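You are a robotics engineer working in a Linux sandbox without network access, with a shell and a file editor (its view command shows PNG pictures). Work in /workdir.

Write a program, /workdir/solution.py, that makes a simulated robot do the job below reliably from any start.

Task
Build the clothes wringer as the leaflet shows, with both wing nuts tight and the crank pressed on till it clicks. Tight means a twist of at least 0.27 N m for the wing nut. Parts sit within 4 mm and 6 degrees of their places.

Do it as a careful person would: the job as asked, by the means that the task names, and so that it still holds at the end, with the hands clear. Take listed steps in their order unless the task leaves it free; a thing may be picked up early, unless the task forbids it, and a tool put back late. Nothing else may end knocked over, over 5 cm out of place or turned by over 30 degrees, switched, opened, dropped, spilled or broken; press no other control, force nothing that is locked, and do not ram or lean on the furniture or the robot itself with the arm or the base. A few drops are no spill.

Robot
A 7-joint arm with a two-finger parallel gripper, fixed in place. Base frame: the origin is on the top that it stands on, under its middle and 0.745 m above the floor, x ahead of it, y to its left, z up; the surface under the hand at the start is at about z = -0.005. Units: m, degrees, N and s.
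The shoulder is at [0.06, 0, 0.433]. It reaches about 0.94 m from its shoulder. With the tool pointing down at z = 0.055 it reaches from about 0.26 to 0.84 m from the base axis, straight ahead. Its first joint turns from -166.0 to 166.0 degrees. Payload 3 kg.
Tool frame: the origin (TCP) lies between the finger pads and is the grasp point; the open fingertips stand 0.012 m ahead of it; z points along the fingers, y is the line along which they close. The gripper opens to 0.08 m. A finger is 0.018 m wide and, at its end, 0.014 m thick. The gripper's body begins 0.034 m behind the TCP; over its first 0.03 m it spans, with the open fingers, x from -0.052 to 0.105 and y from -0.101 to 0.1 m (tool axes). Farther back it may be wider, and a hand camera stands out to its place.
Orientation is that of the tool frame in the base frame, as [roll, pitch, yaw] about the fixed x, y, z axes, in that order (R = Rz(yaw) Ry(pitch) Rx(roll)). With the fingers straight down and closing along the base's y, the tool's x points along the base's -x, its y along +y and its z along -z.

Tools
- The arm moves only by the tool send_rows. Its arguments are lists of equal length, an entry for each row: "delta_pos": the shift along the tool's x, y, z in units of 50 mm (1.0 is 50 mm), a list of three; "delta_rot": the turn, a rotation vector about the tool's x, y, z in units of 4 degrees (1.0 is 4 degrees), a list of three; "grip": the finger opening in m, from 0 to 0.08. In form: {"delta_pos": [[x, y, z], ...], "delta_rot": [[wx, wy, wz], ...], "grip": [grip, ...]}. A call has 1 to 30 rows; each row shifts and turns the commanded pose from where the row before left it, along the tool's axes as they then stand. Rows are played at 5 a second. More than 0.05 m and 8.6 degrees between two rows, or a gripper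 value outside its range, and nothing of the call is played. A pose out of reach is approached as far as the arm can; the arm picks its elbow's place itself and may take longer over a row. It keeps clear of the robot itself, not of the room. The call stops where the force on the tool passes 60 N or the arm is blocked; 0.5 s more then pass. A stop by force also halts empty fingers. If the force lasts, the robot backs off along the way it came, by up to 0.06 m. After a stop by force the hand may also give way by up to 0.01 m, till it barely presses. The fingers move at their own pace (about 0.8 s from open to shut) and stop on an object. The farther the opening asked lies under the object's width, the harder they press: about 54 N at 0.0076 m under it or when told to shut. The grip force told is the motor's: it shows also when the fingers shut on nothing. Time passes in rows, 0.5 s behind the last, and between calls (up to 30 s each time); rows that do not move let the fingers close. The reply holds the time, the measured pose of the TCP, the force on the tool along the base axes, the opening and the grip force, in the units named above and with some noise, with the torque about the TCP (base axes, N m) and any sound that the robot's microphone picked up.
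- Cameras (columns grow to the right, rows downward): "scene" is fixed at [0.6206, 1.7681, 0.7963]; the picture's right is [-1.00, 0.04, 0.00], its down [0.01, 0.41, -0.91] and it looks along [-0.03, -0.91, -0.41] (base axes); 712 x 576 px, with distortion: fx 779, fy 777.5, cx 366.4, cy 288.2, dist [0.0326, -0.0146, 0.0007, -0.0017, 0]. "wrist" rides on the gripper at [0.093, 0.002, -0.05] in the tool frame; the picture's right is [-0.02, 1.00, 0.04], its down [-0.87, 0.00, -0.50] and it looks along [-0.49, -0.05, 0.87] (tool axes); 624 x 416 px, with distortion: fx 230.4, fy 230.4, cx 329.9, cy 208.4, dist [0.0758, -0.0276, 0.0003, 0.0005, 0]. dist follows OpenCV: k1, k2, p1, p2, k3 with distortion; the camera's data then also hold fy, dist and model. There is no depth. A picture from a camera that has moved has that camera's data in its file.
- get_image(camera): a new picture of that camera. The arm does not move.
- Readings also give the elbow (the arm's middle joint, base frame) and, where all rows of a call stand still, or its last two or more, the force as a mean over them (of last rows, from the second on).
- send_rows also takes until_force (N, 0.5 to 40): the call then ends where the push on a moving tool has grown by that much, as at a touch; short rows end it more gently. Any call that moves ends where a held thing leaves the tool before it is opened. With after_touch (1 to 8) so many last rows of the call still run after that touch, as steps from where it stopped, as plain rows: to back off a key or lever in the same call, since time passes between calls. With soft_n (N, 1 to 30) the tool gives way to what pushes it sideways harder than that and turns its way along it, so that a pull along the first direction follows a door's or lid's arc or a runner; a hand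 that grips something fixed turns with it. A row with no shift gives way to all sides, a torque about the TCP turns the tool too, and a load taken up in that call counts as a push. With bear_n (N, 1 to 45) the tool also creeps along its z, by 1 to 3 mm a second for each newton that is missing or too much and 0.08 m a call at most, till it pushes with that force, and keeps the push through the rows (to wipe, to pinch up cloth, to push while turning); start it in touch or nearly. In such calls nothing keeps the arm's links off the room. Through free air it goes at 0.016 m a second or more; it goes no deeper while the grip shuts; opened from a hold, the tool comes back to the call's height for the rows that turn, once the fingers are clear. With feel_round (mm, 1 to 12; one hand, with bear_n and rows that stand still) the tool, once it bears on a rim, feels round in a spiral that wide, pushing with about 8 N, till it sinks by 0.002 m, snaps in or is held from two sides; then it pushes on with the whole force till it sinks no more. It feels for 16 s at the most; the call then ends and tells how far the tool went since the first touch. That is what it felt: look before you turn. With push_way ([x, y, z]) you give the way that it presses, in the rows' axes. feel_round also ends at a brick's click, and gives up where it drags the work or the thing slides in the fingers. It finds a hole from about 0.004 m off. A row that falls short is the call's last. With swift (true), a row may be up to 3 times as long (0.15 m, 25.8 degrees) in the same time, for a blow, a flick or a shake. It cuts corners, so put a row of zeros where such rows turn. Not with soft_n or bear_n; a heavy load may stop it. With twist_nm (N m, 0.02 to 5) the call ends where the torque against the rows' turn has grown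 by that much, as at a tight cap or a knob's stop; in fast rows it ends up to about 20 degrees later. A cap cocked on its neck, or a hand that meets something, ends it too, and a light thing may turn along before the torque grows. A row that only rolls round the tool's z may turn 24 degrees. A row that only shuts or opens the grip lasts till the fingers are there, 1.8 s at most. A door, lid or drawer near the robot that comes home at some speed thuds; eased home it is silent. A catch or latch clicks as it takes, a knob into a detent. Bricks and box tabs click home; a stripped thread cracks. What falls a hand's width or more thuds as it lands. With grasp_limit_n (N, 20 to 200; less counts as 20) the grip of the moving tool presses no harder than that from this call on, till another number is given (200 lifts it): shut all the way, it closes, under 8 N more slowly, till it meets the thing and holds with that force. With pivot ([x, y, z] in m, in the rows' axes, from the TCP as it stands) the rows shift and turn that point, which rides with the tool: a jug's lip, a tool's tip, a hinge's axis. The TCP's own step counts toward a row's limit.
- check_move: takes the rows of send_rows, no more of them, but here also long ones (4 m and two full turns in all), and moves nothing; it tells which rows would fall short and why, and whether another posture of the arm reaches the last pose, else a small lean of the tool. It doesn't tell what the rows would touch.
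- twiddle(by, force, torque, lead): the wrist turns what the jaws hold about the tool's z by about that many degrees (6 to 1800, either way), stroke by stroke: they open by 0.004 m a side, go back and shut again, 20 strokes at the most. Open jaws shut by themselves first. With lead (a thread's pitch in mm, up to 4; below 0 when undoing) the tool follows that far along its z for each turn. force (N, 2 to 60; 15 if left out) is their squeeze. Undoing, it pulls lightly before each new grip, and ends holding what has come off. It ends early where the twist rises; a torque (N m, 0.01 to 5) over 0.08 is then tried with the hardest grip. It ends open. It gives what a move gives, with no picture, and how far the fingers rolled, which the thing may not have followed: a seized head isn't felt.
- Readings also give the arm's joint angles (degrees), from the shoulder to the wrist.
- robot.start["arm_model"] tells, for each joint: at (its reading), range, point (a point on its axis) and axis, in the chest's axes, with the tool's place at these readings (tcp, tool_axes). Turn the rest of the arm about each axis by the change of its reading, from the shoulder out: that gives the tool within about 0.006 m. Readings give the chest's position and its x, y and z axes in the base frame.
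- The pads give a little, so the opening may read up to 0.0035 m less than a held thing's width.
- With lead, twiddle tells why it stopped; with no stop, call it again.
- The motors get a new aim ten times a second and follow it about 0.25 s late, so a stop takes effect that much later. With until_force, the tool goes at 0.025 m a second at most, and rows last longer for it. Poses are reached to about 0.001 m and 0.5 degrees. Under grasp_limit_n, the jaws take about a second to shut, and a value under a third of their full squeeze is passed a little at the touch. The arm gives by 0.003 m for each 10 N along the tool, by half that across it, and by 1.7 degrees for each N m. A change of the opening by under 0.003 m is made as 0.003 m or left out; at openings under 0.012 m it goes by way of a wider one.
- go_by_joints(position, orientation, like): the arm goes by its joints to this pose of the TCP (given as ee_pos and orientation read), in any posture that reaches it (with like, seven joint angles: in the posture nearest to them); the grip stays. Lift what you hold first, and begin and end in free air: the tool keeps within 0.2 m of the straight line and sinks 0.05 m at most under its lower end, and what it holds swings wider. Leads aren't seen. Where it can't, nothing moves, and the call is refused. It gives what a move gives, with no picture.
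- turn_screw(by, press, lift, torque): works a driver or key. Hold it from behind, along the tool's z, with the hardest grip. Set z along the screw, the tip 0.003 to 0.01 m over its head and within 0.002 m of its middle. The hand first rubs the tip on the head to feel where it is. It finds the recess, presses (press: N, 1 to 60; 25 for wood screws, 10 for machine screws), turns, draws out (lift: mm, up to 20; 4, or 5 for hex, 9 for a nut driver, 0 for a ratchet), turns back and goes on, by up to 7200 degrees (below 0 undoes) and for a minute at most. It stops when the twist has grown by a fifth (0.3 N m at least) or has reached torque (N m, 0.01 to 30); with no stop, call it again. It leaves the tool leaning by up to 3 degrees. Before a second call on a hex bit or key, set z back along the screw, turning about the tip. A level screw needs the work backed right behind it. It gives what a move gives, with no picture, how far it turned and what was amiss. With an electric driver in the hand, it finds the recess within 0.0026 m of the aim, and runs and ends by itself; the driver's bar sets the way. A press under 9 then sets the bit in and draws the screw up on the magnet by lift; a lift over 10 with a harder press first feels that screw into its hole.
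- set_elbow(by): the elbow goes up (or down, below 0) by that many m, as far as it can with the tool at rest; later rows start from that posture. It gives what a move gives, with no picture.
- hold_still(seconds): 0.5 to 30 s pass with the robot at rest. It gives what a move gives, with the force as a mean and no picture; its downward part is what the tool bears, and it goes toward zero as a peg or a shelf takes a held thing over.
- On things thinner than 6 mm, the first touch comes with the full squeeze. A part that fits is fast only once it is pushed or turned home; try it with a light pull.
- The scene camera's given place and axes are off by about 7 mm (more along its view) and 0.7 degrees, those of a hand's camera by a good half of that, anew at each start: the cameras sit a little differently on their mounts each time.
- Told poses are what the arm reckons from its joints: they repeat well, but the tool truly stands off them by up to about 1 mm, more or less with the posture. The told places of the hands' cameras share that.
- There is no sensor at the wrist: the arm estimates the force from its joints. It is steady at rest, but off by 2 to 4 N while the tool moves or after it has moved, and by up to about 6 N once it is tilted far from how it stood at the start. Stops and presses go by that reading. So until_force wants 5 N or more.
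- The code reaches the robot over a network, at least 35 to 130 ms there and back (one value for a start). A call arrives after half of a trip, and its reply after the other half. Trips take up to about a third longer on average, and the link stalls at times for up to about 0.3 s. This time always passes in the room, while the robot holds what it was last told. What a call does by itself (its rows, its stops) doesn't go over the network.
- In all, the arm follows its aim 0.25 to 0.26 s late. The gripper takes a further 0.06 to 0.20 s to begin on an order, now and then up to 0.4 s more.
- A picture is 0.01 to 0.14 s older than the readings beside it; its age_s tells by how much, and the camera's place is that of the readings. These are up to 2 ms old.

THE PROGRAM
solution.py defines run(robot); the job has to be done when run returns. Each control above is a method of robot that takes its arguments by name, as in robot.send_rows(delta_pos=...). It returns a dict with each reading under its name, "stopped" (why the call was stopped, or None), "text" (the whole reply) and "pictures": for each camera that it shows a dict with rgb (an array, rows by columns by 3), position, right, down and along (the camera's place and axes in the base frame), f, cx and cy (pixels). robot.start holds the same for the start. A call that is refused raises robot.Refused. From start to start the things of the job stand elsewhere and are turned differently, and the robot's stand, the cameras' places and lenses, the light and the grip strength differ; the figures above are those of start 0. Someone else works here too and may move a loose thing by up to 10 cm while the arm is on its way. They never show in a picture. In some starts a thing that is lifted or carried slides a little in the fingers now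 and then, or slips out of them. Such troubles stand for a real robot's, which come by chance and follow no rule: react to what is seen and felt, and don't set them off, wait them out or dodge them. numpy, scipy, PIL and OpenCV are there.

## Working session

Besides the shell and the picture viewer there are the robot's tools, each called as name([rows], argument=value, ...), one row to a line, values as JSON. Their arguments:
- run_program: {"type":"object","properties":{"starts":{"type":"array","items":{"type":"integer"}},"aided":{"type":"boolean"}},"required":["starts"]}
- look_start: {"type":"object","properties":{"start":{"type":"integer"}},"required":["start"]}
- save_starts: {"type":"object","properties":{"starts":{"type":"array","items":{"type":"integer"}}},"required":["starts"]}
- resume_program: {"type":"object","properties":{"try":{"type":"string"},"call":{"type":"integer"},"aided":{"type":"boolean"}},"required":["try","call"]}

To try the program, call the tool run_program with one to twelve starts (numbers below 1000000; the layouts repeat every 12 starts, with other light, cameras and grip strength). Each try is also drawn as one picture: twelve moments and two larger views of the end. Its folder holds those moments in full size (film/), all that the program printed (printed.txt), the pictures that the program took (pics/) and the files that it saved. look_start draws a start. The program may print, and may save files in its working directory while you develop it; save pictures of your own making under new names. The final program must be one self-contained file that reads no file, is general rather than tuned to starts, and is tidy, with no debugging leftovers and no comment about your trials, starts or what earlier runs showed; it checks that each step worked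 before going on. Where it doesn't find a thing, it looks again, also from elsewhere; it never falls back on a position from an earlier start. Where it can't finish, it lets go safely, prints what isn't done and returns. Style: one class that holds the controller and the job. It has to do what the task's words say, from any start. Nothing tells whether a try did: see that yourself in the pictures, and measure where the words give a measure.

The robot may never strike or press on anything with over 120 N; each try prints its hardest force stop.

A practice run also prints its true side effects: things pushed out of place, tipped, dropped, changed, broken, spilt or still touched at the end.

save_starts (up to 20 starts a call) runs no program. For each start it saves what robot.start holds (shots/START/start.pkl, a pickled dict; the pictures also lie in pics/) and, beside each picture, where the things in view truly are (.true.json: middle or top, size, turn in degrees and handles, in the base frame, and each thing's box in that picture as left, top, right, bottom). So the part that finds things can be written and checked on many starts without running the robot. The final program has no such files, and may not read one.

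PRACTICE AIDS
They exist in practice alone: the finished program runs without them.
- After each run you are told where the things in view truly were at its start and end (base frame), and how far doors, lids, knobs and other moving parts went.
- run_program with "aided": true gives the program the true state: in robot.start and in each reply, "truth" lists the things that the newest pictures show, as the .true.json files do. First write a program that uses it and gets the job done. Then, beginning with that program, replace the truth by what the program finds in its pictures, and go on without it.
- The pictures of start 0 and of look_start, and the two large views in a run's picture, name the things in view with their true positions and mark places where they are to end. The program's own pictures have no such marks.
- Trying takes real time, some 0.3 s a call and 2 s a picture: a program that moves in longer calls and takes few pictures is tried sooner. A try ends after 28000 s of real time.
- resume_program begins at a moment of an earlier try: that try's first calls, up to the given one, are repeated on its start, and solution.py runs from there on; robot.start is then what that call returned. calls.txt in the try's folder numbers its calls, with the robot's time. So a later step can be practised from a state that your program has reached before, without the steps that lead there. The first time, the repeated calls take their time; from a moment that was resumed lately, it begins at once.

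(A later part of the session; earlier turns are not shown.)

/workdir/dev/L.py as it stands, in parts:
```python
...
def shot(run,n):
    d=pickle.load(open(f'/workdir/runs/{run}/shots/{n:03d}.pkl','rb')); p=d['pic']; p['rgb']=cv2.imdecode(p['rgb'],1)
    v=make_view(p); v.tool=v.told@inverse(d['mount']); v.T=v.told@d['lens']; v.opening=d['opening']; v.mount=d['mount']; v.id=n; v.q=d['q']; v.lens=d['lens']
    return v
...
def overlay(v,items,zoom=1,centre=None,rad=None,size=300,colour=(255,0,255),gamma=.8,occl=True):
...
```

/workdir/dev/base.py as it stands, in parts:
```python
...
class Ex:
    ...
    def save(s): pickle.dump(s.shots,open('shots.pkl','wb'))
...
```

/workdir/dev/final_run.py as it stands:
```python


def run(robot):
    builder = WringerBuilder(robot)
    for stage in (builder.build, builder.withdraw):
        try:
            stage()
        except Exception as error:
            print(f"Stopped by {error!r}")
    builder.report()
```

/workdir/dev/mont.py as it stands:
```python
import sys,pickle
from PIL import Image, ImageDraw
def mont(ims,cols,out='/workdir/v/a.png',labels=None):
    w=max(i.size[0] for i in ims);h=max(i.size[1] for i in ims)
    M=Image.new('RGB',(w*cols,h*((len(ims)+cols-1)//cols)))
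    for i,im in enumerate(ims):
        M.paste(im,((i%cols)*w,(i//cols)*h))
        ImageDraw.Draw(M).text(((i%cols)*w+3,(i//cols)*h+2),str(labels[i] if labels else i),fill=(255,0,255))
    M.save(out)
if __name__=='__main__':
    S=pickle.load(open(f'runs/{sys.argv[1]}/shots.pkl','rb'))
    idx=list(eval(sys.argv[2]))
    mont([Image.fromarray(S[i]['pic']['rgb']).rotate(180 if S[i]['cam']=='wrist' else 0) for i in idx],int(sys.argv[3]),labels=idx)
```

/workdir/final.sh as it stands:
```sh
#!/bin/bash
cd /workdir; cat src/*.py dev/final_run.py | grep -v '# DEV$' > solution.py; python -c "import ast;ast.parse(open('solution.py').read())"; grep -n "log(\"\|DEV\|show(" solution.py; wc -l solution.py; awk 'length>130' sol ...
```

```bash
cd /workdir && cat src/h_act.py
```

```text
    # ------------------------------------------------------------ taking and setting down

    def inspect(self, plan):
        """Looks at a part from close by on the way to its grasp; tells whether the plan still holds."""
        part, s = plan.part, plan.part.kind.solid
        at = plan.T @ plan.grasp.G
        top = apply(part.T, s.corners)[:, 2].max()
        hover = backed(at, top - at[2, 3] + 32 * MM)
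        upright = pose(swing(at[:3, 2], -EZ)[:3, :3] @ at[:3, :3], np.r_[at[:2, 3], top + 55 * MM])
        first = [raised(T, up * MM) @ at_mm(-back, 0, 0) for up in (0, 30, 70, 110) for back in (60, 30)
                 for T in (upright, raised(hover, 20 * MM))]
        self.grip = min(plan.opening, 0.08)
        first = next((T for T in first if self.strain(T) < 9 and self.room(T) >= FREE_AIR), raised(hover, 0.05))
        views = [self.picture() for T in (first, hover) if self.travel(T)]
        arrived = norm((self.tool - hover)[:3, 3]) < 6 * MM and turn_between(self.tool, hover) < 3
        self.review(views, part)
        seen = views and self.confirm(part, plan.T, views)
        if not (arrived and seen):
            self.shunned.append(at)
            return False
        still = norm((part.T - plan.T)[:3, 3]) < 6 * MM and turn_between(part.T, plan.T) < 10
        plan.T = part.T
        at, things = plan.T @ plan.grasp.G, self.obstacles(part)
        return (still and not any(other.T is None and other.near is not None for other in self.parts)
                and min(gap(piece, thing, MM) for piece in self.hand(at, self.grip) for thing in things) > -MM)

    def onto_batten(self, part):
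        """How far aside to grasp a washer that overhangs its batten, so that the first pad pushes it on and not off."""
        points = apply(self.site, self.rests[0].points) - part.T[:3, 3]
        under, across = points[np.linalg.norm(points, axis=1) < 0.03], self.site[:3, 0]
        perched = len(under) and part.T[2, 3] > self.floors[2] - 2 * MM and abs(part.T[2, 2]) > 0.9
        if part.kind.name != "washer" or not perched:
            return np.eye(4)
        return shift(across * np.clip(under.mean(0) @ across, -2.5 * MM, 2.5 * MM))

    def take(self, plan):
        """Grasps a part from over it and lifts it; tells whether it is in the hand."""
        part, grasp, start = plan.part, plan.grasp, self.tool
        part.confirmed = False
        at, gentle = self.onto_batten(part) @ plan.T @ grasp.G, part.kind.name in ("pan", "washer") or not grasp.firm
        self.steer(backed(at, self.tool[2, 3] - at[2, 3] - 12 * MM), step=0.008, rest=0)
        for height in (14, 3) if outward(at).any() else (3,):
            self.feel(backed(at, height * MM), 9)
        left = self.feel(at, 9)
        if left < 2.5 * MM:
            if grasp.grounded:
                self.steer(raised(at, -7 * MM), step=MM / 2, until_force=5)
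            self.set_grip(0, grasp_limit_n=30 if gentle else 200)
            slip = inverse(self.tool) @ plan.T @ grasp.G
            log("took", part.kind.name, "width", round(grasp.width / MM, 1), self.opening / MM, slip[:3, 3] / MM, self.reply["grip_force"])  # DEV
            pinched = not grasp.firm and self.opening > min(6 * MM, *part.kind.solid.half)
            if pinched or abs(self.opening - grasp.width) < 4.5 * MM:
                self.held, self.width, self.askew, part.felt = part, self.opening, False, False
                self.hold = pose(rotation(rotvec(slip) * EY), slip[:3, 3] * [1, 0, 1]) @ inverse(grasp.H)
                self.steer(raised(self.tool, 0.015 if outward(at).any() else 0.025), step=0.008, rest=0)
                return self.held is not None
            part.felt, part.kind.rests = self.opening > MM, part.kind.falls
            self.set_grip(plan.opening)
        log("TAKE FAILED")  # DEV
        self.shunned.append(at)
        self.steer(start, step=0.01)
        self.examine(part)
        return False

    def check_hold(self):
        """Looks at the part in the hand; tells whether it still sits as it did. A spring is too slight to be judged so.

        That it has slid down must fit the picture clearly better than that it hasn't, and a slide aside better again.
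        """
        kind, s = self.held.kind, self.held.kind.solid
        if kind.name == "spring" or not self.in_plain_view(self.tool):
            return True
        view = self.picture()
        view.free = ~view.blind
        others, was = self.hand(view.tool, self.opening)[1:] + self.scenery(self.held), view.tool @ self.hold
        axes, to_beat, found = swing(view.tool[:3, 2], -backward(view.tool)) @ view.tool, 0.2, was
        pitches = np.arange(-9, 10) * (1.5 if kind.large else 5)
        scores = []  # DEV
        for down, aside, slide in ((0, 0, 0.1), (8, 1, 2), (6, 9, 2))[:2 + (kind.name == "guide")]:
            shifts = np.array([axes[:3, :3] @ [x, 0, z] for x in range(-aside, aside + 1) for z in range(down + 1)])
            starts = [view.tool @ about(3 * MM * EZ, turn(EY, a)) @ self.hold for a in (pitches if down else [0])]
            rough = sorted((best_shift(s, T, [view], shifts * MM, 2, others, 100) for T in starts), key=lambda f: -f[0])
            slack = (axes, (0.1, 0.1, slide, 0.3, 4 * slide, 0.3))
            fits = [refine(s, T, [view], (4, 3, 2, 1.3, 0.9, 0.6), others, slack)
                    for T in [was] + [T for _, T in rough[:4]]]
            score, T = max(((support(s, T, [view], others), T) for T in fits), key=lambda f: f[0])
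            scores.append(score)  # DEV
            if score > to_beat:
                to_beat, found = score + 0.11, unspun(kind, T, was)
        slid = np.linalg.norm(apply(found, s.corners) - apply(was, s.corners), axis=1).max()
        log("hold", kind.name, round(slid / MM, 1), (inverse(view.tool) @ found - self.hold)[:3, 3] / MM, np.degrees(rotvec(inverse(view.tool) @ found @ inverse(self.hold))), np.round(scores, 2).tolist(), true_error(self, kind, was), true_error(self, kind, found))  # DEV
        show(self, [view], kind, found)  # DEV
        if slid < max(1.5 * MM, 0.025 * s.radius):
            return True
        log("SLID")  # DEV
        self.hold = inverse(view.tool) @ found
        return False

    def in_plain_view(self, T):
        """Whether the camera would see the held part with the tool at T."""
        points = apply(T @ self.hold, self.held.kind.solid.points)
        return unblocked(Record(T=T @ self.mount), points, self.scenery(self.held)).mean() > 0.8

    def bite(self, goal):
        """How far past the rim of its guides a part has to sink to be surely in them; a tilted one binds early."""
        if goal.tilt:
            return MM / np.tan(np.radians(goal.tilt))
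        return 3 * MM if goal.seat.kind.name == "spring" else 6 * MM

    def lower(self, end, out):
        """Moves the tool against a direction to a pose, or till the held part is stopped; gives the way left."""
        for force in (7, 9):
            arrived = not self.held or self.steer(end, step=0.003, until_force=force)
            if arrived or (self.tool - end)[:3, 3] @ out < 3 * MM:
                break
        return (self.tool - end)[:3, 3] @ out

    def insert(self, goal, out):
        """Lowers the held part into its guides, trying to the sides if it meets their rim; tells whether it is in."""
        kind, depth, beyond = self.held.kind, goal.seat.entry - goal.drop, MM * (goal.drop == 0)
        rings = ((0, 1), (1.2, 6), (2.4, 10))[:2 + goal.seat.missed]
        asides = [swing(EZ, out)[:3, :3] @ turn(EZ, a)[:3, 0] * radius * MM for radius, count in rings
                  for a in np.arange(count) * 360 / count]
        end = goal.T @ inverse(self.hold)
        self.steer(shift(out * (depth + 7 * MM)) @ end)
        for aside in asides:
            self.steer(shift(out * (depth + 3 * MM) + aside) @ end)
            left = self.lower(shift(aside - out * beyond) @ end, out) - beyond
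            if self.askew:
                return False
            log("left", round(left / MM, 1), "of", round(depth / MM, 1), aside @ self.frame[:3, :3] / MM, true_error(self, kind, self.tool @ self.hold))  # DEV
            inside = left < max(2.5 * MM, depth - self.bite(goal))
            steady = not (kind.large or not inside and not aside.any()) or self.check_hold()
            if inside and (steady or self.misfit(kind, self.tool @ self.hold, goal.T) < 5 * MM):
                return True
            self.steer(shift(out * (depth + (3 if steady else 14) * MM - left)) @ self.tool)
            if not steady:
                return False
        goal.seat.missed = True
        return False

    def misfit(self, kind, T, goal):
        """How far a part at pose T is, at its worst point, from lying as it would at the goal."""
        corners = kind.solid.corners
        return min(np.linalg.norm(apply(unspun(kind, P, goal), corners) - apply(goal, corners), axis=1).max()
                   for P in lookalikes(kind, T))

    def carry(self, goal):
        """Takes the held part to a tool pose; a small one goes round the front of the frame rather than across it."""
        x, y, _ = apply(inverse(self.frame), np.linspace(self.tool[:3, 3], goal[:3, 3])).T
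        across = np.mean((np.abs(x) < 0.14) & (y > -0.085) & (y < 0.06)) * np.hypot(np.ptp(x), np.ptp(y))
        for along in np.clip(x[[0, -1]], -0.18, 0.18) if across > 0.12 and not self.held.kind.large else ():
            stops = (pose(goal[:3, :3], np.r_[apply(self.frame, [along, -0.14, 0])[:2], z]) for z in HEIGHTS[2:])
            stop = next((T for T in stops if self.strain(T) < 9 and self.room(T) >= FREE_AIR), None)
            if stop is None or not self.travel(stop):
                break
        return not self.askew and self.travel(goal)

    def deliver(self, goal, firm):
        """Brings the held part to the goal or, failing that, to a free place; gives the goal that it has reached."""
        part, kind = self.held, self.held.kind
        for attempt in range(7):
            out = goal.T[:3, 2] if goal.seat and kind.name == "crank" else EZ
            over, hold = 14 * MM + (goal.seat.entry - goal.drop if goal.seat else 0), self.hold
            poised = shift(out * over) @ goal.T @ inverse(hold)
            stop = poised if self.in_plain_view(poised) else self.way_out(poised)
            arrived = stop is not None and not self.askew and self.carry(stop) and not self.askew
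            steady = arrived and (not firm or self.check_hold())
            if steady and stop is not poised:
                arrived = steady = self.feel(poised, 10) < 3 * MM and not self.askew
            if steady:
                if not goal.seat:
                    self.lower(raised(goal.T, -MM) @ inverse(hold), EZ)
                if (not goal.seat or self.insert(goal, out)) and not self.askew:
                    return goal
            if not self.held or self.askew and not goal.seat:
                break
            slid = hold is not self.hold
            if not slid and not self.askew:
                self.shunned.append(goal.T @ inverse(hold))
            again = attempt < 4 and not self.askew and (not arrived or slid and not (goal.seat and kind.name == "bar"))
            goals = again and (self.seat_goals(goal.seat) if goal.seat else self.berth_goals(kind, goal.rest, 0))
            plan = goals and self.plan(part, goals, self.obstacles(part)) or self.plan_aside(part)
            log("REPLAN", arrived, slid, plan and bool(plan.goal.seat))  # DEV
            if not plan:
                break
            goal = plan.goal
        if self.held:
            self.set_down([] if goal.seat else [goal.T])
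        return None

    def set_down(self, places=()):
        """Sets the held part down by touch, at one of the poses or else where it was taken from."""
        part = self.held
        for T in [raised(P @ inverse(self.hold), up) for P in [*places, part.T] for up in (0.04, 0.08)]:
            if not self.held or self.travel(T):
                break
        self.lower(raised(self.tool, self.floors[0] - self.tool[2, 3]), EZ)
        if self.held:
            self.let_go()
            self.lose_fallen(part)

    def let_go(self, tilted=False):
        """Opens the fingers a little and draws them off; a tilted part gets a tap on its high edge, lest it wedge."""
        self.held.T, self.held = self.tool @ self.hold, None
        self.set_grip(self.opening + LET_GO + MM)
        here, downhill = self.tool, -9 * np.sign(self.tool[2, 1])
        for y, z in ((0, -10), (downhill, -10), (downhill, 0), (downhill, -10)) if tilted else ():
            self.feel(here @ at_mm(0, y, z), 8)
        away = self.way_out(self.aim)
        self.steer(self.aim @ at_mm(0, 0, -35) if away is None else away, step=0.006)

    def press_on(self, seat):
        """Pushes the held crank along its shaft until it clicks, then draws the rollers back to the middle."""
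        def short():
            return (self.tool @ self.hold - seat.T)[:3, 3] @ out

        def clicked():
            return "snap" in self.heard or "click" in self.heard

        out, pushes = seat.T[:3, 2], []
        while self.held and len(pushes) < 30 and short() > -8 * MM and not (pushes and pushes[-1] - min(pushes) > 14):
            last, stride = clicked(), out * max(MM, short() / 2)
            self.play([shift(-stride * k / 4) @ self.aim for k in (1, 2, 3, 4, 4, 4)])
            pushes.append(self.reply["ft_force"] @ out)
            log("press", last, short() / MM, pushes[-1])  # DEV
            if last:
                break
        for _ in range(2):
            self.steer(shift(-out * short()) @ self.tool, step=MM)
        return clicked()

    def see_seated(self, part, seat, views):
        """The support and pose of a part that was let go on its way into a seat."""
        kind, s, others = part.kind, part.kind.solid, self.scenery(part)
        goal = min(lookalikes(kind, seat.T), key=lambda T: turn_between(T, part.T))
        if kind.name in ("nut", "crank"):
            starts = [goal @ turn(EZ, a) for a in range(0, 180 if kind.name == "nut" else 360, 6)]
            shifts = np.arange(-9, 9, 0.5)[:, None] * MM * goal[:3, 2]
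        else:
            starts = [goal, pose(part.T[:3, :3], goal[:3, 3])]
            shifts = np.arange(-MM, seat.entry + 3 * MM, MM / 2)[:, None] * EZ
        rough = sorted((best_shift(s, T, views, shifts, 1, others, 100) for T in starts), key=lambda f: -f[0])
        fits = [refine(s, T, views, (2, 1.3, 0.9, 0.6), others, (goal, (0.5, 0.5, 1, 1, 1, 3)))
                for T in [goal] + [T for _, T in rough[:2]]]
        scores = [support(s, T, views, others) for T in fits]
        best = 0 if scores[0] > 0.85 * max(scores) and len(starts) == 2 else int(np.argmax(scores))
        log("seen", kind.name, len(views), np.round(scores, 2).tolist(), (fits[best] - goal)[:3, 3] @ self.frame[:3, :3] / MM, round(turn_between(unspun(kind, fits[best], goal), goal), 1), "merit", round(self.merit(kind, fits[best], views, others), 2), "seat", true_error(self, kind, goal))  # DEV
        show(self, views, kind, fits[best])  # DEV
        return scores[best], fits[best]

    def check_seat(self, part, seat):
        """Looks whether a part sits in its seat, and notes where it is."""
        views = [self.picture()]
        if self.pushed_frame(views) is not None:
            self.follow_frame()
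        for least, more in ((0.33, 2), (SEEN, 0)):
            score, T = self.see_seated(part, seat, views)
            off = norm(apply(T, part.kind.solid.middle * EZ) - apply(seat.T, part.kind.solid.middle * EZ))
            if score > least and off < 3.7 * MM and abs(T[:3, 2] @ seat.T[:3, 2]) > np.cos(np.radians(6)):
                part.T, part.seat = T if part.kind.name in ("nut", "crank") else seat.T, seat
                return True
            if more:
                views += self.look_round(seat.T[:3, 3], 60, more)
        log("NOT SEATED")  # DEV
        part.T = T
        if score < 0.3:
            self.lose(part)
        return False

    def fell_home(self, part, seat):
        """Whether a part that was lost at a seat has dropped into it rather than beside it."""
        lost_there = part.T is None and part.near is not None and norm(part.near[:2] - seat.T[:2, 3]) < 0.045
        if not lost_there or part.kind.name == "crank":
            return False
        self.hunt()
        if part.T is not None:
            return False
        part.T = seat.T
        return self.check_seat(part, seat)

    def drag(self, part):
        """Draws a part that can't be grasped where it lies to a better place; tells whether that could be tried."""
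        plan = self.plan_drag(part)
        log("DRAG", part.kind.name, plan and plan[1] / MM)  # DEV
        if not plan:
            return False
        on, way = plan
        self.grip = 0.0
        if not self.travel(raised(on, 0.012)):
            return False
        self.steer(raised(on, -5 * MM), step=MM, until_force=6)
        pressed = raised(self.aim, -6 * MM)
        self.play([pressed] * 3)
        self.play(self.between(pressed, shift(way) @ pressed, 0.004, 3), until_force=25)
        self.steer(raised(self.tool, 0.03), step=0.008)
        self.lose_fallen(part)
        return True

    def carry_out(self, plan):
        """Makes a planned move; tells whether it has filled a seat."""
        log("plan", plan.part.kind.name, describe(self, plan))  # DEV
        goal = self.inspect(plan) and self.take(plan) and self.deliver(plan.goal, plan.grasp.firm)
        if not goal:
            return False
        fast = not (goal.seat and plan.part.kind.name == "crank") or self.press_on(goal.seat)
        if self.held is None:
            return False
        self.let_go(bool(goal.seat and goal.tilt))
        if not goal.seat:
            plan.part.T = goal.rest
            if not plan.grasp.firm:
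                self.shunned.append(goal.T @ plan.grasp.H)
            if plan.goal.seat and plan.goal.seat.missed:
                self.follow_frame()
        return bool(goal.seat) and fast and self.check_seat(plan.part, goal.seat)

    # ------------------------------------------------------------ the wing nuts

    def snug(self, idle):
        """Turns on in small steps to learn whether a nut has come home, and tightens it if so.

        The torque readings are coarse, so the last few are averaged and their mean on the free thread is taken off.
        """
        twists = []
        for _ in range(40):
            self.play([self.aim @ turn(EZ, 1.5)] * 3)
            twists.append(self.reply["moment"][2] - np.mean(idle))
            log("snug", round((np.degrees(rotvec(inverse(self.tool) @ self.aim)[2])) / 1.7, 2), round(twists[-1], 2), self.joints[6], self.opening)  # DEV
            if len(twists) > 1 and min(twists[-2:]) > 1.5 * TIGHT or sum(twists[-4:]) / 4 > TIGHT:
                return True
            if len(twists) > 9 and np.mean(twists[-6:]) < TIGHT / 5:
                break
        return False

    def tighten(self, part):
        """Runs a wing nut down its stud in half turns until it is tight; tells whether it is."""
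        seat, pitch = part.seat, 1.5 * self.scale * MM
        home = self.frame[2, 3] + (POST_TOP + BAR_THICK + 3) * self.scale * MM
        wide, hub = 46 * self.scale * MM, part.kind.grasps[0].G
        upright = pose(swing(part.T[:3, 2], EZ)[:3, :3] @ part.T[:3, :3], np.r_[seat.T[:2, 3], max(part.T[2, 3], home)])
        at = min((T @ hub for T in lookalikes(part.kind, upright)), key=lambda T: abs(self.posture(T).roll + 45))
        self.grip = wide
        if not (self.travel(raised(at, 0.03)) and self.steer(raised(at, 0.01)) and self.steer(at, until_force=12)):
            return False
        tight, sweep, idle = False, 90 - self.posture(at).roll, [0.05] * 4
        for _ in range(22):
            self.set_grip(0, grasp_limit_n=200)
            count = int(np.ceil(sweep / (15 if at[2, 3] - hub[2, 3] > home + 2 * pitch else 6)))
            sink = min(pitch * sweep / 360, at[2, 3] - hub[2, 3] - home)
            shares = np.arange(1, count + 1) / count
            turned = self.play([raised(self.aim, -sink * u) @ turn(EZ, sweep * u) for u in shares], twist_nm=0.45)
            log("stroke", _, turned, round((self.tool[2, 3] - hub[2, 3] - home) / MM, 1), 0, self.reply["moment"], self.reply["ft_force"], self.joints[6], self.opening)  # DEV
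            if turned and self.reply["moment"][2] < 0.35:
                idle.append(self.reply["moment"][2])
            else:
                tight = self.snug(idle)
            self.aim = self.tool
            self.set_grip(wide)
            if tight:
                break
            here = pose(swing(self.tool[:3, 2], -EZ)[:3, :3] @ self.tool[:3, :3], at[:3, 3] - EZ * sink)
            back = 180 * (self.posture(here).roll > 30)
            at = here @ turn(EZ, -back)
            self.play([here @ turn(EZ, -back * k / 8) for k in range(9)])
            self.steer(at)
            sweep = 90 - self.posture(at).roll
        self.steer(raised(self.tool, 0.035), step=0.008)
        views = [self.picture()]
        if self.pushed_frame(views) is not None:
            self.follow_frame()
        part.T = self.see_seated(part, seat, views)[1]
        log("TIGHT", tight, (part.T[2, 3] - home) / MM)  # DEV
        return tight and part.T[2, 3] < home + 2 * MM and "crack" not in self.heard

    # ------------------------------------------------------------ the job

    def make_way(self, seat):
        """Moves aside the loose parts that filling a seat would hem in."""
        for part in self.parts:
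            if part.kind is not seat.kind and not part.seat and part.T is not None:
                things = self.obstacles(part)
                if (gap((part.kind.solid, part.T), self.stand, 0.1) < 0.1
                        and not self.within_reach(part.kind, part.T, things + [(seat.kind.solid, seat.T)])
                        and (plan := self.plan_aside(part))):
                    self.carry_out(plan)

    def fit(self, seat):
        """Does one step of the leaflet; tells whether it worked."""
        self.make_way(seat)
        stuck = 0
        for _ in range(24):
            self.hunt(seat.kind)
            plan, self.heard = self.plan_step(seat), ""
            if not plan:
                for part in self.loose(seat.kind):
                    if not part.confirmed:
                        self.examine(part)
                plan = self.plan_next(seat)
            if plan and (self.carry_out(plan) or plan.part.kind is seat.kind and self.fell_home(plan.part, seat)):
                return seat.kind.name != "nut" or self.tighten(plan.part) or self.tighten(plan.part)
            if not plan:
                log("NO PLAN", seat.kind.name)  # DEV
                stuck += 1
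                if stuck > 5:
                    break
                for part in self.loose(seat.kind):
                    if not self.drag(part):
                        self.lose(part)
        return False

    def survey(self):
        """Finds the frame and the parts of the kit; tells whether the frame was found."""
        views = next(filter(None, map(self.find_frame, range(6))), None)
        if views:
            self.steps = self.seats()
            self.parts = [Record(kind=kind, T=None, seat=None, near=None, felt=False, confirmed=False)
                          for kind in self.kinds.values() for _ in range(kind.count)]
            for kind in self.kinds.values():
                self.search(kind, views)
        return bool(views)

    def withdraw(self):
        """Lets go of what is held and takes the hand clear of the work."""
        if self.held:
            self.set_down()
        if self.site is not None:
            self.travel(self.stance(220, -100, 320, 250))

    def build(self):
        """Does the leaflet's steps in their order, as far as they work."""
        if self.survey():
            for seat in self.steps:
                seat.done = self.fit(seat)
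                if not seat.done:
                    break

    def report(self):
        """Prints how far the job has come."""
        left = [seat.kind.name for seat in self.steps if not seat.done]
        if not self.steps:
            print("Not done: the wringer's frame wasn't found, so nothing is fitted.")
        elif left:
            print("Not done: still to be fitted are", ", ".join(left))
        else:
            print("The wringer is built: both wing nuts are tight and the crank has clicked on.")
```

```bash
cd /workdir && cat dev/L.py | head -80; ls runs/049_start210 | head -20; ls runs/049_start210/pics | sed -n 205,225p
```

```text
import sys,pickle,glob,json,time,os
sys.path.insert(0,'/workdir/dev')
from mont import mont, Image
for _f in sorted(glob.glob('/workdir/src/*.py')): exec(compile(open(_f).read(),_f,'exec')) if not os.path.basename(_f)[0] in 'efghijk' else None
exec(compile(''.join(open(_f).read() for _f in sorted(glob.glob('/workdir/src/[e-k]_*.py'))),'cls','exec'))
np.set_printoptions(precision=2,suppress=True,linewidth=220)
def log(*a): print(*a)
def shot(run,n):
    d=pickle.load(open(f'/workdir/runs/{run}/shots/{n:03d}.pkl','rb')); p=d['pic']; p['rgb']=cv2.imdecode(p['rgb'],1)
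    v=make_view(p); v.tool=v.told@inverse(d['mount']); v.T=v.told@d['lens']; v.opening=d['opening']; v.mount=d['mount']; v.id=n; v.q=d['q']; v.lens=d['lens']
    return v
def shots(run): return [shot(run,i+1) for i in range(len(glob.glob(f'/workdir/runs/{run}/shots/*.pkl')))]
def truth(k):
    return json.load(open(glob.glob(f'/workdir/shots/{k}/pics/*scene.true.json')[0]))
def overlay(v,items,zoom=1,centre=None,rad=None,size=300,colour=(255,0,255),gamma=.8,occl=True):
    if centre is None:
        h,w=v.rgb.shape[:2]; M=np.array([[-zoom,0,(w-1)*zoom],[0,-zoom,(h-1)*zoom]],float); sz=(int(w*zoom),int(h*zoom))
    else:
        uv=project(v,centre); r=rad*v.f/max(.02,(centre-v.T[:3,3])@v.T[:3,2]); z=size/(2*r); M=np.array([[-z,0,size/2+uv[0]*z],[0,-z,size/2+uv[1]*z]]); sz=(size,size)
    im=cv2.warpAffine(v.rgb,M,sz,flags=cv2.INTER_CUBIC); im=(255*(im/255.)**gamma).astype(np.uint8)
    for i,(s,T) in enumerate(items):
        _,px,n=outline(s,T,v,[o for j,o in enumerate(items) if j!=i] if occl else ())
        for p,q in zip(px@M[:,:2].T+M[:,2],n):
            t=np.array([-q[1],q[0]])*1.0; cv2.line(im,tuple(((p-t)*16).astype(int)),tuple(((p+t)*16).astype(int)),colour,1,cv2.LINE_AA,4)
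    return Image.fromarray(im)
def load7(k):
    V=shots(f'007_start{k}'); F,sc,lens=pickle.load(open('/workdir/dev/cal007.pkl','rb'))[k]
    for v in V: v.T=v.told@lens; v.lens=lens
    return V,F,sc
K7=[0,1,3,4,5,6,7,8,9,10,11]

def ortho(V,F,z,x0=-560,x1=560,y0=-300,y1=260,res=1.25,ticks=True):
    X,Y=np.meshgrid(np.arange(x0,x1,res),np.arange(y1,y0,-res)); P=apply(F,np.stack([X,Y,np.full_like(X,z)],-1)*MM); A=[]
    for v in V:
        px=project(v,P); a=sample(v.rgb,px).astype(np.float32); d=P-v.T[:3,3]; a[~in_sight(v,px)|(np.linalg.norm(d,axis=-1)>-2*d[...,2])]=np.nan; A.append(a)
    A=np.sort(np.array(A),0); n=(~np.isnan(A)).sum(0); im=np.nan_to_num(np.take_along_axis(A,(np.maximum(n-1,0)//2)[None],0)[0]).astype(np.uint8).copy()
    if ticks:
      for x in range(-500,600,100):
        for y in range(-300,500,100): cv2.drawMarker(im,(int((x-x0)/res),int((y1-y)/res)),(255,0,0),0,6)
    return Image.fromarray(im)
def fitdims(build,P,free,inst,sigmas=(3,2,1.5,1,.7,.6,.6),posew=.3,step=2):
    for sg in sigmas:
        pc,ho=build(Record(**P)); c0=np.vstack(pc+[h for h,_ in ho]); D=[]
        for k in free:
            a,b=build(Record(**{**P,k:P[k]+.01})); D.append((np.vstack(a+[h for h,_ in b])-c0)/.01*MM)
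        n=len(free)+6*len(inst); Js=[];Pl=[];Tr=[]
        for i,o in enumerate(inst):
            s=o.s=solid(pc,ho,step=step,scale=o.scale); f,g,sh=s.src; o.mid=apply(o.T,s.middle)
            for v in o.views:
                seen=outline(s,o.T,v,getattr(o,'others',()))
                if not len(seen[0]): continue
                idx=v.index[v.kept]; e=edge_terms(v,*seen,sg); J=np.zeros((len(idx),n))
                for k,d in enumerate(D): J[:,k]=(((d[f]*(1-sh)+d[g]*sh)[idx]@o.T[:3,:3].T*o.scale)*e.gain).sum(1)
                b=len(free)+6*i; J[:,b:b+3]=e.gain*MM; J[:,b+3:b+6]=np.cross(e.points-o.mid,e.gain)*.01
                Js.append(J);Pl.append(e.place);Tr.append(e.trust)
        J=np.vstack(Js);Pl=np.vstack(Pl);Tr=np.vstack(Tr);x=np.zeros(n)
        reg=np.ones(n)*posew; reg[:len(free)]=max(1,20*(sg-1)**2)
        for it in range(6):
            w,r=match_steps(Pl,Tr,J@x,sg); x=np.linalg.solve((J.T*w)@J+np.diag(reg),J.T@(w*r))
        for k,name in enumerate(free): P[name]=P[name]+float(x[k])
        for i,o in enumerate(inst):
            b=len(free)+6*i; o.T=shift(x[b:b+3]*MM)@about(o.mid,pose(rotation(x[b+3:b+6]*.01),0))@o.T
    print('w',w.mean().round(3),'rms',np.sqrt((w*(r-J@x)**2).sum()/w.sum()).round(3),{k:round(P[k],2) for k in free})
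    for o in inst: o.s=solid(*build(Record(**P)),step=step,scale=o.scale)
    return P

NM={'drip pan':'pan','top bar':'bar','feed shelf':'shelf','bearing fork':'fork','pressure block':'block','cloth guide':'guide'}
def nm(t): return NM.get(t['name'],t['name'].split()[-1] if 'roller' not in t['name'] else t['name'])
def builder7(k):
    V,F,sc=load7(k); b=WringerBuilder(Record(start=pickle.load(open(f'/workdir/runs/007_start{k}/info.pkl','rb'))['start'])); b.scale,b.lens=sc,V[0].lens; b.set_scene(F); b.steps=b.seats()
    for v in V: b.balance(v)
    return b,V
def why(b,T,opening,things):
    a=b.posture(T); r=[]
    if not np.isfinite(b.strain(T)): r.append(f'arm(b{a.bend:.0f},s{a.spare/MM:.0f})')
    names=['table','board','frame','rests','robot','back']+[next(p.kind.name for p in b.parts if p.T is t[1]) for t in things[6:]]
    for n,piece,least in zip('PFF',b.hand(T,opening),(2.5,.4,.4)):
        for m,t in zip(names,things):
            g=gap(piece,t,.005)/MM
            if g<least: r.append(f'{n}:{m}{g:.1f}')
calls.txt
film
film.png
log.txt
pics
printed.txt
shots
solution.py
states
tiles
455_wrist.json
455_wrist.png
554_wrist.json
554_wrist.png
556_wrist.json
556_wrist.png
558_wrist.json
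558_wrist.png
560_wrist.json
560_wrist.png
563_wrist.json
563_wrist.png
565_wrist.json
565_wrist.png
578_wrist.json
578_wrist.png
581_wrist.json
581_wrist.png
583_wrist.json
583_wrist.png
586_wrist.json
```

```bash
cd /workdir && python - <<'E'
from PIL import Image
import glob
fs=['554','556','558','560']
fs=[f'runs/049_start210/pics/{n}_wrist.png' for n in fs]
import os
al=sorted(glob.glob('runs/049_start210/pics/*_wrist.png'),key=lambda s:int(os.path.basename(s).split('_')[0]))
print([os.path.basename(a) for a in al[100:110]])
ims=[Image.open(f).rotate(180).resize((936,624)) for f in al[104:108]]
W=Image.new('RGB',(1872,1248))
for i,im in enumerate(ims): W.paste(im,(936*(i%2),624*(i//2)))
W.save('v/a.png')
E
sed -n 505,522p runs/049_start210/calls.txt | cut -c1-200
```

```text
['449_wrist.png', '455_wrist.png', '554_wrist.png', '556_wrist.png', '558_wrist.png', '560_wrist.png', '563_wrist.png', '565_wrist.png', '578_wrist.png', '581_wrist.png']
505 1003.5 s get_image
506 1006.8 s send_rows
507 1007.0 s get_image
508 1010.5 s send_rows
509 1010.7 s get_image
510 1019.5 s send_rows
511 1022.3 s send_rows
512 1022.5 s get_image
513 1023.8 s send_rows
514 1023.9 s get_image
515 1025.1 s send_rows
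516 1027.4 s send_rows
517 1028.7 s send_rows
518 1030.7 s send_rows
519 1031.8 s send_rows
520 1035.3 s send_rows
521 1036.5 s send_rows
522 1038.8 s send_rows
```

```bash
cd /workdir && python - <<'E'
exec(open('dev/L.py').read())
ims=[overlay(shot('049_start210',n),[],zoom=1.4) for n in (106,107)]
W=Image.new('RGB',(ims[0].width*2,ims[0].height))
for i,im in enumerate(ims): W.paste(im,(im.width*i,0))
W.save('v/a.png')
E
```

```text
(no output)
```

View /workdir/v/a.png

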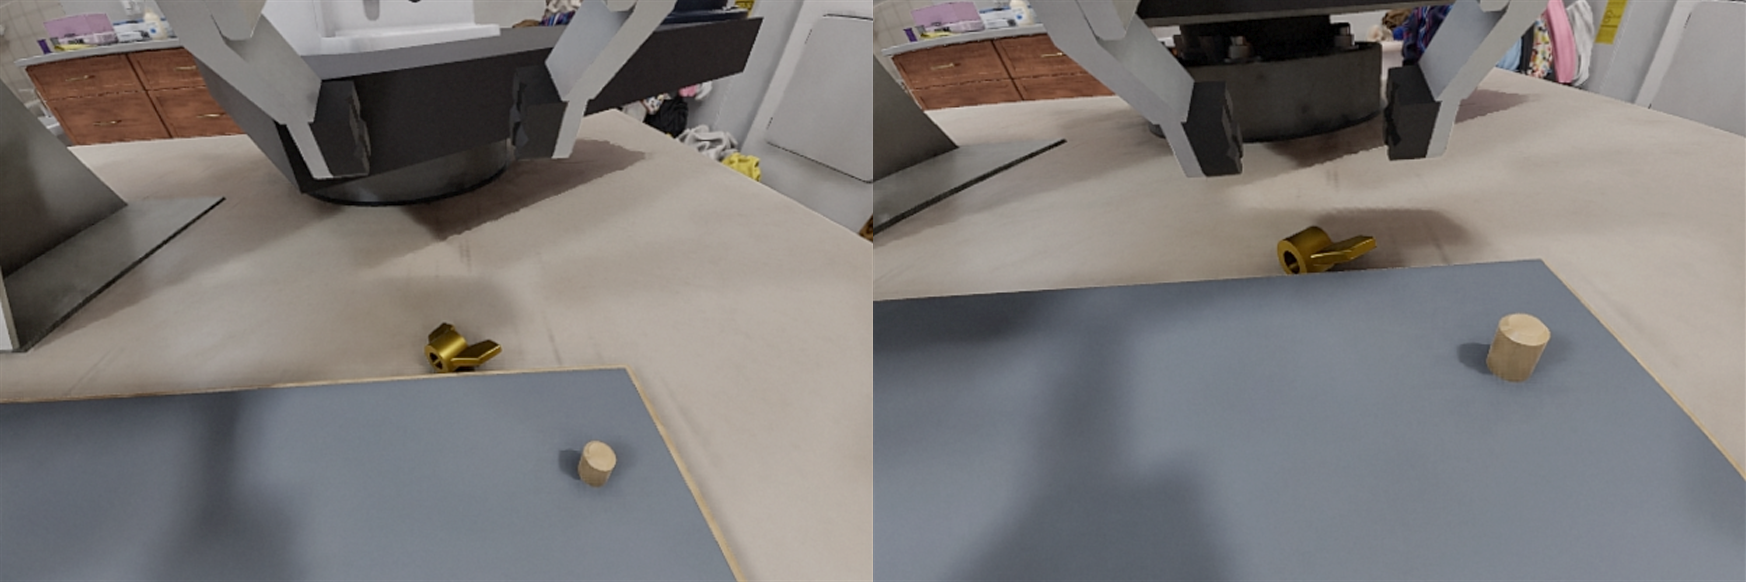

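```bash
cd /workdir && ./final.sh; awk 'length>120' solution.py | wc -l; python - <<'E'
import ast,re
src=open('/workdir/solution.py').read()
t=ast.parse(src)
names=[]
for n in ast.walk(t):
    if isinstance(n,(ast.FunctionDef,ast.ClassDef)): names.append(n.name)
for n in t.body:
    if isinstance(n,ast.Assign):
        for x in ast.walk(n.targets[0]):
            if isinstance(x,ast.Name): names.append(x.id)
    if isinstance(n,(ast.Import,ast.ImportFrom)):
        for a in n.names: names.append(a.asname or a.name)
print('unused',[n for n in set(names) if len(re.findall(r'\b'+re.escape(n)+r'\b',src))<2])
attrs=set(re.findall(r'self\.(\w+)',src))
print('attr once',[a for a in attrs if len(re.findall(r'\b'+a+r'\b',src))<2])
# unused locals
for f in ast.walk(t):
    if isinstance(f,ast.FunctionDef):
        st={x.id for x in ast.walk(f) if isinstance(x,ast.Name) and isinstance(x.ctx,ast.Store)}|{a.arg for a in f.args.args}
        ld={x.id for x in ast.walk(f) if isinstance(x,ast.Name) and isinstance(x.ctx,ast.Load)}
        u=st-ld-{'_','self'}
        if u: print(f.name,u)
import builtins
glob={n for n in names}|set(dir(builtins))
for f in t.body:
    st={x.id for x in ast.walk(f) if isinstance(x,ast.Name) and isinstance(x.ctx,ast.Store)}|{a.arg for a in ast.walk(f) if isinstance(a,ast.arg)}
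    ld={x.id for x in ast.walk(f) if isinstance(x,ast.Name) and isinstance(x.ctx,ast.Load)}
    if ld-st-glob: print('undefined',getattr(f,'name',''),ld-st-glob)
print([n.name for n in t.body if isinstance(n,ast.ClassDef)])
E
grep -n -i "open(\|pickle\|truth\|start [0-9]\|trial\|earlier run" solution.py | head; sed -n 1,330p solution.py
```

```text
2063 solution.py
0
0
unused ['run', '__init__']
attr once []
undefined run {'error'}
['WringerBuilder']
159:    """Signed distance of points from a solid, a little short of the truth near its edges."""
"""Builds the hand clothes wringer from its kit, step by step as its leaflet shows."""
from types import SimpleNamespace as Record

import cv2
import numpy as np
from scipy import ndimage
from scipy.sparse import csr_matrix
from scipy.sparse.csgraph import dijkstra
from scipy.spatial import ConvexHull
from scipy.spatial.transform import Rotation

MM = 0.001
LET_GO = 5 * MM  # how much wider than a part the fingers open to let it go
FREE_AIR = 14 * MM  # the room that the hand keeps when it moves quickly
SEEN = 0.27  # the share of its edges that the pictures must bear out for a part to count as there
TIGHT = 0.52  # the twist that a wing nut gets (N m), well over the 0.27 asked for
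EX, EY, EZ = np.eye(3)
LEVEL = (np.eye(3), (20, 20, 0.1, 0.02, 0.02, 20))  # the freedom of a thing that slides on a level top


# ---------------------------------------------------------------- poses

def unit(v):
    v = np.asarray(v, float)
    return v / (np.sqrt((v * v).sum(-1, keepdims=True)) + 1e-12)


def norm(v):
    return float(np.linalg.norm(v))


def dot(a, b):
    return (a * b).sum(-1)


def cross(a, b):
    return np.array([a[1] * b[2] - a[2] * b[1], a[2] * b[0] - a[0] * b[2], a[0] * b[1] - a[1] * b[0]])


def rotation(vector):
    return cv2.Rodrigues(np.array(vector, float))[0]


def rotvec(matrix):
    return Rotation.from_matrix(matrix[:3, :3]).as_rotvec()


def pose(axes, place):
    T = np.eye(4)
    T[:3, :3], T[:3, 3] = axes, place
    return T


def shift(vector):
    return pose(np.eye(3), vector)


def raised(T, height):
    return shift(EZ * height) @ T


def at_mm(x, y, z):
    return shift(np.array([x, y, z]) * MM)


def turn(axis, degrees):
    return pose(rotation(unit(axis) * np.radians(degrees)), 0)


def inverse(T):
    return pose(T[:3, :3].T, -T[:3, 3] @ T[:3, :3])


def apply(T, points):
    return np.asarray(points, float) @ T[:3, :3].T + T[:3, 3]


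def about(point, T):
    """The turn T, made about a point instead of the origin."""
    return shift(point) @ T @ shift(-np.asarray(point))


def angle(a, b):
    return float(np.degrees(np.arctan2(norm(cross(a, b)), a @ b)))


def wrapped(degrees, near=0):
    """The angle, changed by whole turns so that it comes nearest to another."""
    return (degrees - near + 180) % 360 - 180 + near


def turn_between(A, B):
    return float(np.degrees(np.arccos(np.clip((np.sum(A[:3, :3] * B[:3, :3]) - 1) / 2, -1, 1))))


def rounded(T):
    """A pose as finely as the robot keeps it, so that rows add up without drift."""
    return pose(T[:3, :3], T[:3, 3].round(4))


def swing(a, b):
    """The shortest turn that takes direction a to direction b."""
    axis = cross(a, b)
    return turn(axis if norm(axis) > 1e-9 else cross(a, EX + EY / 3), angle(a, b))


# ---------------------------------------------------------------- solids: unions of convex pieces

def box(x0, x1, y0, y1, z0, z1):
    return np.array([[x, y, z] for x in (x0, x1) for y in (y0, y1) for z in (z0, z1)], float)


def circle(radius, z, x=0.0, y=0.0, sides=20):
    a = (np.arange(sides) + 0.5) * 2 * np.pi / sides
    r = radius * (1 + 2.5 / sides ** 2)
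    return np.c_[x + r * np.cos(a), y + r * np.sin(a), np.full(sides, float(z))]


def rod(radius, z0, z1, x=0.0, y=0.0, sides=20):
    return np.vstack([circle(radius, z, x, y, sides) for z in (z0, z1)])


def solid(pieces, holes=(), step=2.5, scale=1.0):
    """A solid from the corners of its pieces and the rims of its holes (mm), with points along its edges."""
    planes, edges, count = [], [], 0
    for corners in pieces:
        hull = ConvexHull(corners)
        faces = hull.equations
        planes.append(faces[np.unique(faces.round(4) + 0.0, axis=0, return_index=True)[1]])
        for f, (triangle, beside) in enumerate(zip(hull.simplices + count, hull.neighbors)):
            for k, g in enumerate(beside):
                if f < g and faces[f, :3] @ faces[g, :3] < 0.9999:
                    edges.append((triangle[k - 1], triangle[k - 2], faces[f, :3], faces[g, :3], False))
        count += len(corners)
    for rim, normal in holes:
        edges += [(count + k, count + (k + 1) % len(rim), normal, normal, True) for k in range(len(rim))]
        count += len(rim)
    corners = np.vstack(list(pieces) + [rim for rim, _ in holes])
    first, second, left, right, drawn = (np.array(column) for column in zip(*edges))
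    counts = np.maximum(1, np.round(np.linalg.norm(corners[second] - corners[first], axis=1) / step)).astype(int)
    edge = np.repeat(np.arange(len(edges)), counts)
    share = np.concatenate([(np.arange(n) + 0.5) / n for n in counts])[:, None]
    size = scale * MM
    a, b = corners[first[edge]] * size, corners[second[edge]] * size
    points, along, left, right = a + (b - a) * share, unit(b - a), left[edge], right[edge]
    s = Record(planes=np.vstack(planes) * [1, 1, 1, size], corners=np.vstack(pieces) * size,
               pieces=[p * size for p in pieces], starts=np.cumsum([0] + [len(p) for p in planes[:-1]]))
    s.middle, s.half = (s.corners.min(0) + s.corners.max(0)) / 2, np.ptp(s.corners, axis=0) / 2
    s.radius, s.pattern = np.linalg.norm(s.corners - s.middle, axis=1).max(), None
    filled = sum(distance(s, points + 0.2 * MM * (np.cos(t) * left + np.sin(t) * np.cross(along, left))) < 0
                 for t in (np.arange(16) + 0.5) * np.pi / 8)
    smooth = (np.sum(left * right, 1) > 0.85) & ~drawn[edge]
    keep = drawn[edge] | np.where(smooth, filled <= 8, (filled != 8) & (filled < 15))
    s.points, s.along, s.left, s.right, s.smooth = (v[keep] for v in (points, along, left, right, smooth))
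    return s


def distance(s, points):
    """Signed distance of points from a solid, a little short of the truth near its edges."""
    heights = s.planes[:, :3] @ points.T + s.planes[:, 3:]
    return np.min([h.max(0) for h in np.split(heights, s.starts[1:])], axis=0)


def gap(a, b, limit):
    """The distance between two (solid, pose) pairs, where it is under the limit."""
    least = limit
    for (s, S), (t, T) in ((a, b), (b, a)):
        relative = inverse(S) @ T
        if np.any(np.abs(apply(relative, t.middle) - s.middle) > s.half + t.radius + limit):
            return limit
        points = apply(relative, t.points)
        points = points[np.all(np.abs(points - s.middle) < s.half + limit, axis=1)]
        if len(points):
            least = min(least, distance(s, points).min())
    return least


def hidden(s, points, eye, slack=0.3 * MM):
    """Which of the points the solid hides from the eye (all in the solid's axes)."""
    planes = s.planes.astype(np.float32)
    near = planes[:, :3] @ points.T.astype(np.float32) + (planes[:, 3:] + np.float32(slack))
    far = (planes[:, :3] @ eye + planes[:, 3] + slack).astype(np.float32)[:, None]
    crossing = near / (near - far + np.float32(1e-12))
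    enter = np.where(near > 0, np.where(far > 0, 2, crossing), 0)
    leave = np.where((far > 0) & (near <= 0), crossing, 1)
    cuts = s.starts[1:]
    return np.any([a.max(0) < b.min(0) for a, b in zip(np.split(enter, cuts), np.split(leave, cuts))], axis=0)


def edges_seen(s, eye):
    """Indices of the edge points of a solid that show from the eye (in the solid's axes)."""
    sight = eye - s.points
    left, right = np.sum(sight * s.left, 1) > 0, np.sum(sight * s.right, 1) > 0
    index = np.flatnonzero(np.where(s.smooth, left ^ right, left | right))
    return index[~hidden(s, s.points[index], eye)]


# ---------------------------------------------------------------- the kit (mm, at the nominal size)
# The frame's axes: x runs to the crank end, y to the back, z up from the board that it stands on.

SIDES = (1, -1)
POST_X, POST_TOP, SILL_TOP = 103.15, 139.3, 41.0
STUD_Y, STUD_TOP = 21.0, 167.2
PIN_X, PIN_Y, PIN_FOOT, PIN_TOP = 66.9, -52.35, 64.45, 91.9
ROLLER_RADIUS, SHAFT_RADIUS, DRIVE_END = 19.15, 4.7, 137.5
BAR_THICK = 11.4
BOARD_TOP, BOARD_X, BOARD_Y = -0.5, (-411.2, 411.2), (-220.0, 96.0)
TABLE_TOP, BATTEN_TOP = -10.0, 7.4
SHELF_REST = (152.5, -176.6, BATTEN_TOP)


def frame_shape():
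    pieces = [box(-125.6, 125.6, -71.3, 42.7, 3, 10.2)]
    for s in SIDES:
        pieces += [box(s * 95.95, s * 110.3, t * 14.65, t * 27.2, 10.2, POST_TOP) for t in SIDES]
        pieces += [box(s * 95.95, s * 110.3, -14.65, 14.65, 10.2, SILL_TOP),
                   rod(3.7, POST_TOP, STUD_TOP, s * POST_X, -s * STUD_Y, 12),
                   rod(6.1, 10.2, PIN_FOOT, s * PIN_X, PIN_Y, 12), rod(3.5, PIN_FOOT, PIN_TOP, s * PIN_X, PIN_Y, 12)]
    return pieces, []


def rests_shape():
    """The battens, chocks and pegs on the kit's board."""
    spots = [(-357.7, 9.7, 28.4, 4.9), (-357.7, -133.1, 28.4, 4.9), (109.6, -176.6, 4.7, 20.7),
             (195.5, -176.6, 4.7, 20.7), (193.6, -109.8, 5.5, 9.4), (381.9, -95.7, 3.7, 13.3),
             (381.9, -171.7, 3.7, 13.3)]
    chocks = [box(x + a, x + b, y - 6, y + 6, BOARD_TOP, top) for x in (-198.5, -270.1) for y in (-4.8, -119.6)
              for a, b, top in ((-26, -21.9, 17.8), (-21.9, 21.9, 3), (21.9, 26, 17.8))]
    return (chocks + [box(x - a, x + a, y - b, y + b, BOARD_TOP, BATTEN_TOP) for x, y, a, b in spots]
            + [rod(3.7, BOARD_TOP, 10.5, 381.9, y, 12) for y in (54, -19.4)]), []


def pan_shape():
    walls = [box(-91.3, 91.3, s * 24.3, s * 26.8, 0, 20.8) for s in SIDES]
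    ends = [box(s * 88.8, s * 91.3, -24.3, 24.3, 0, 20.8) for s in SIDES]
    return walls + ends + [box(-88.8, 88.8, -24.3, 24.3, 0, 2.9)], []


def flanges(height):
    return [box(t * 8.37, t * 11.8, s * 13.65, s * 19.8, 0, height) for s in SIDES for t in SIDES]


def fork_shape():
    prongs = [box(-11.8, 11.8, s * 5.42, s * 13.65, 0, 60.3) for s in SIDES]
    return prongs + flanges(60.3) + [box(-11.8, 11.8, -5.42, 5.42, 0, 12)], []


def roller_shape(end):
    return [rod(ROLLER_RADIUS, -88.2, 88.2, sides=28), rod(SHAFT_RADIUS, 88.2, end, sides=12),
            rod(SHAFT_RADIUS, -118.2, -88.2, sides=12)], []


def block_shape():
    return [box(-11.8, 11.8, -13.65, 13.65, 0, 14.3), rod(3.6, 14.3, 23, sides=12)] + flanges(14.3), []


def tube_shape(radius, bore, height):
    return [rod(radius, 0, height)], [(circle(bore, height, sides=16), EZ), (circle(bore, 0, sides=16), -EZ)]


def bar_shape():
    holes = [(circle(4.0, z, s * POST_X, -s * STUD_Y, 12), n) for s in SIDES for z, n in ((BAR_THICK, EZ), (0, -EZ))]
    handle = np.vstack([box(-46.5, 46.5, -8.1, 8.1, BAR_THICK, 26.5), box(-44.5, 44.5, -6.1, 6.1, 28.4, 28.5)])
    return [box(-120.5, 120.5, -27.6, 27.6, 0, BAR_THICK), handle], holes


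def nut_shape():
    wing = [(6.86, 2.54), (16.82, 8.75), (18.87, 19.9), (11.72, 20.66), (6.86, 12.05)]
    hub, holes = tube_shape(7.46, 4.1, 12.54)
    return hub + [np.array([[s * x, y, z] for x, z in wing for y in (-1.45, 1.45)]) for s in SIDES], holes


def shelf_shape():
    holes = [(circle(4.2, z, s * PIN_X, 0, 12), n) for s in SIDES for z, n in ((8.4, EZ), (0, -EZ))]
    return [box(-87.9, 87.9, -17.15, 17.15, 0, 8.4)], holes


def crank_shape():
    return ([rod(9.7, 0, 18.9), box(6, 44, -6.1, 6.1, 8.6, 18.9), rod(8.37, 18.9, 63.8, 37)],
            [(circle(5, 0, sides=12), -EZ)])


def finger_shape():
    """A shut finger in tool axes: the tip with its pad, the slanted shank and the root."""
    return [box(-8.7, 8.7, 0, 14.5, -6, 12), box(-10.5, 10.5, 12, 26.4, -36, -23),
            np.vstack([box(-8.7, 8.7, 8, 15.5, -6.1, -6), box(-10.5, 10.5, 19, 26.4, -23, -22.9)])], []


def palm_shape(camera_place):
    """The rest of the hand in tool axes: body, the box on its back, the camera with its stalk, and the flange."""
    body = np.vstack([box(-17, 17, -97, 97, -35, -34), box(-20.5, 20.5, -103, 101, -44, -40),
                      box(-26, 26, -103, 101, -108, -100)])
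    camera = np.vstack([apply(shift(place) @ turn(EY, -34), box(-13, 13, -14, 14, -23, 1))
                        for place in ([88, 0, -50], camera_place / MM)])
    stalk = np.vstack([box(28, 29, -5, 5, -102, -90), box(90, 91, -5, 5, -72, -60)])
    return [body, box(-52, -26, -16, 16, -84, -46), camera, stalk, rod(46, -250, -98, sides=10),
            box(-36, 36, -100, 100, -148, -106)], []


def wrist_shape():
    """The wrist joint and the end of the forearm, which runs along z."""
    return [np.vstack([circle(radius, z, sides=8) for radius, z in ((66, -130), (66, 28), (34, 64))])], []


def robot_shape(margin):
    """The robot's plinth, with a margin round it, and its trunk, in the base frame."""
    plinth = np.vstack([rod(30 + margin, -20, 135, s * 152, t * 152, 12) for s in SIDES for t in SIDES])
    return [plinth, rod(115, 107, 520, 30, 0, 10)], []


def backdrop_shape():
    """The room that the leaflet and the laundry tub take behind the board, in the frame's axes."""
    leaflet = np.vstack([box(-350, 175, 112, 400, -20, -10), box(-350, 175, 260, 400, 269, 270)])
    return [leaflet, box(-750, -330, 105, 400, -20, 110)], []


def pad_marks(opening):
    """Points and directions along the sharp edges of the black finger pads, in tool axes."""
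    lines = np.array([[(-8.3, 1.5, -6.0), (-8.3, 7, -6.0)], [(-7, 8.35, -6.0), (7, 8.35, -6.0)],
                      [(8.3, 9.66, -4), (8.3, 9.66, 6)], [(6.7, 2, 10.67), (6.7, 8.5, 10.67)],
                      [(-8.3, 0.07, -5), (-8.3, 0.07, 1)]]) * MM + EY * opening / 2
    lines = np.vstack([lines, lines * [1, -1, 1]])
    return np.vstack([np.linspace(a, b, 8) for a, b in lines]), np.repeat(unit(lines[:, 1] - lines[:, 0]), 8, 0)


def kit(scale, hand):
    """The kinds of part. rests: which way is down, in the part's axes, and the turn after which it looks the same.

    A washer or a large part lies as its first rest tells, unless it has fallen.
    """
```

```bash
cd /workdir && cp solution.py bak/solution_050.py && md5sum solution.py
```

```text
a794ccb497e952b7e00a9a79da1cf4a2  solution.py
```

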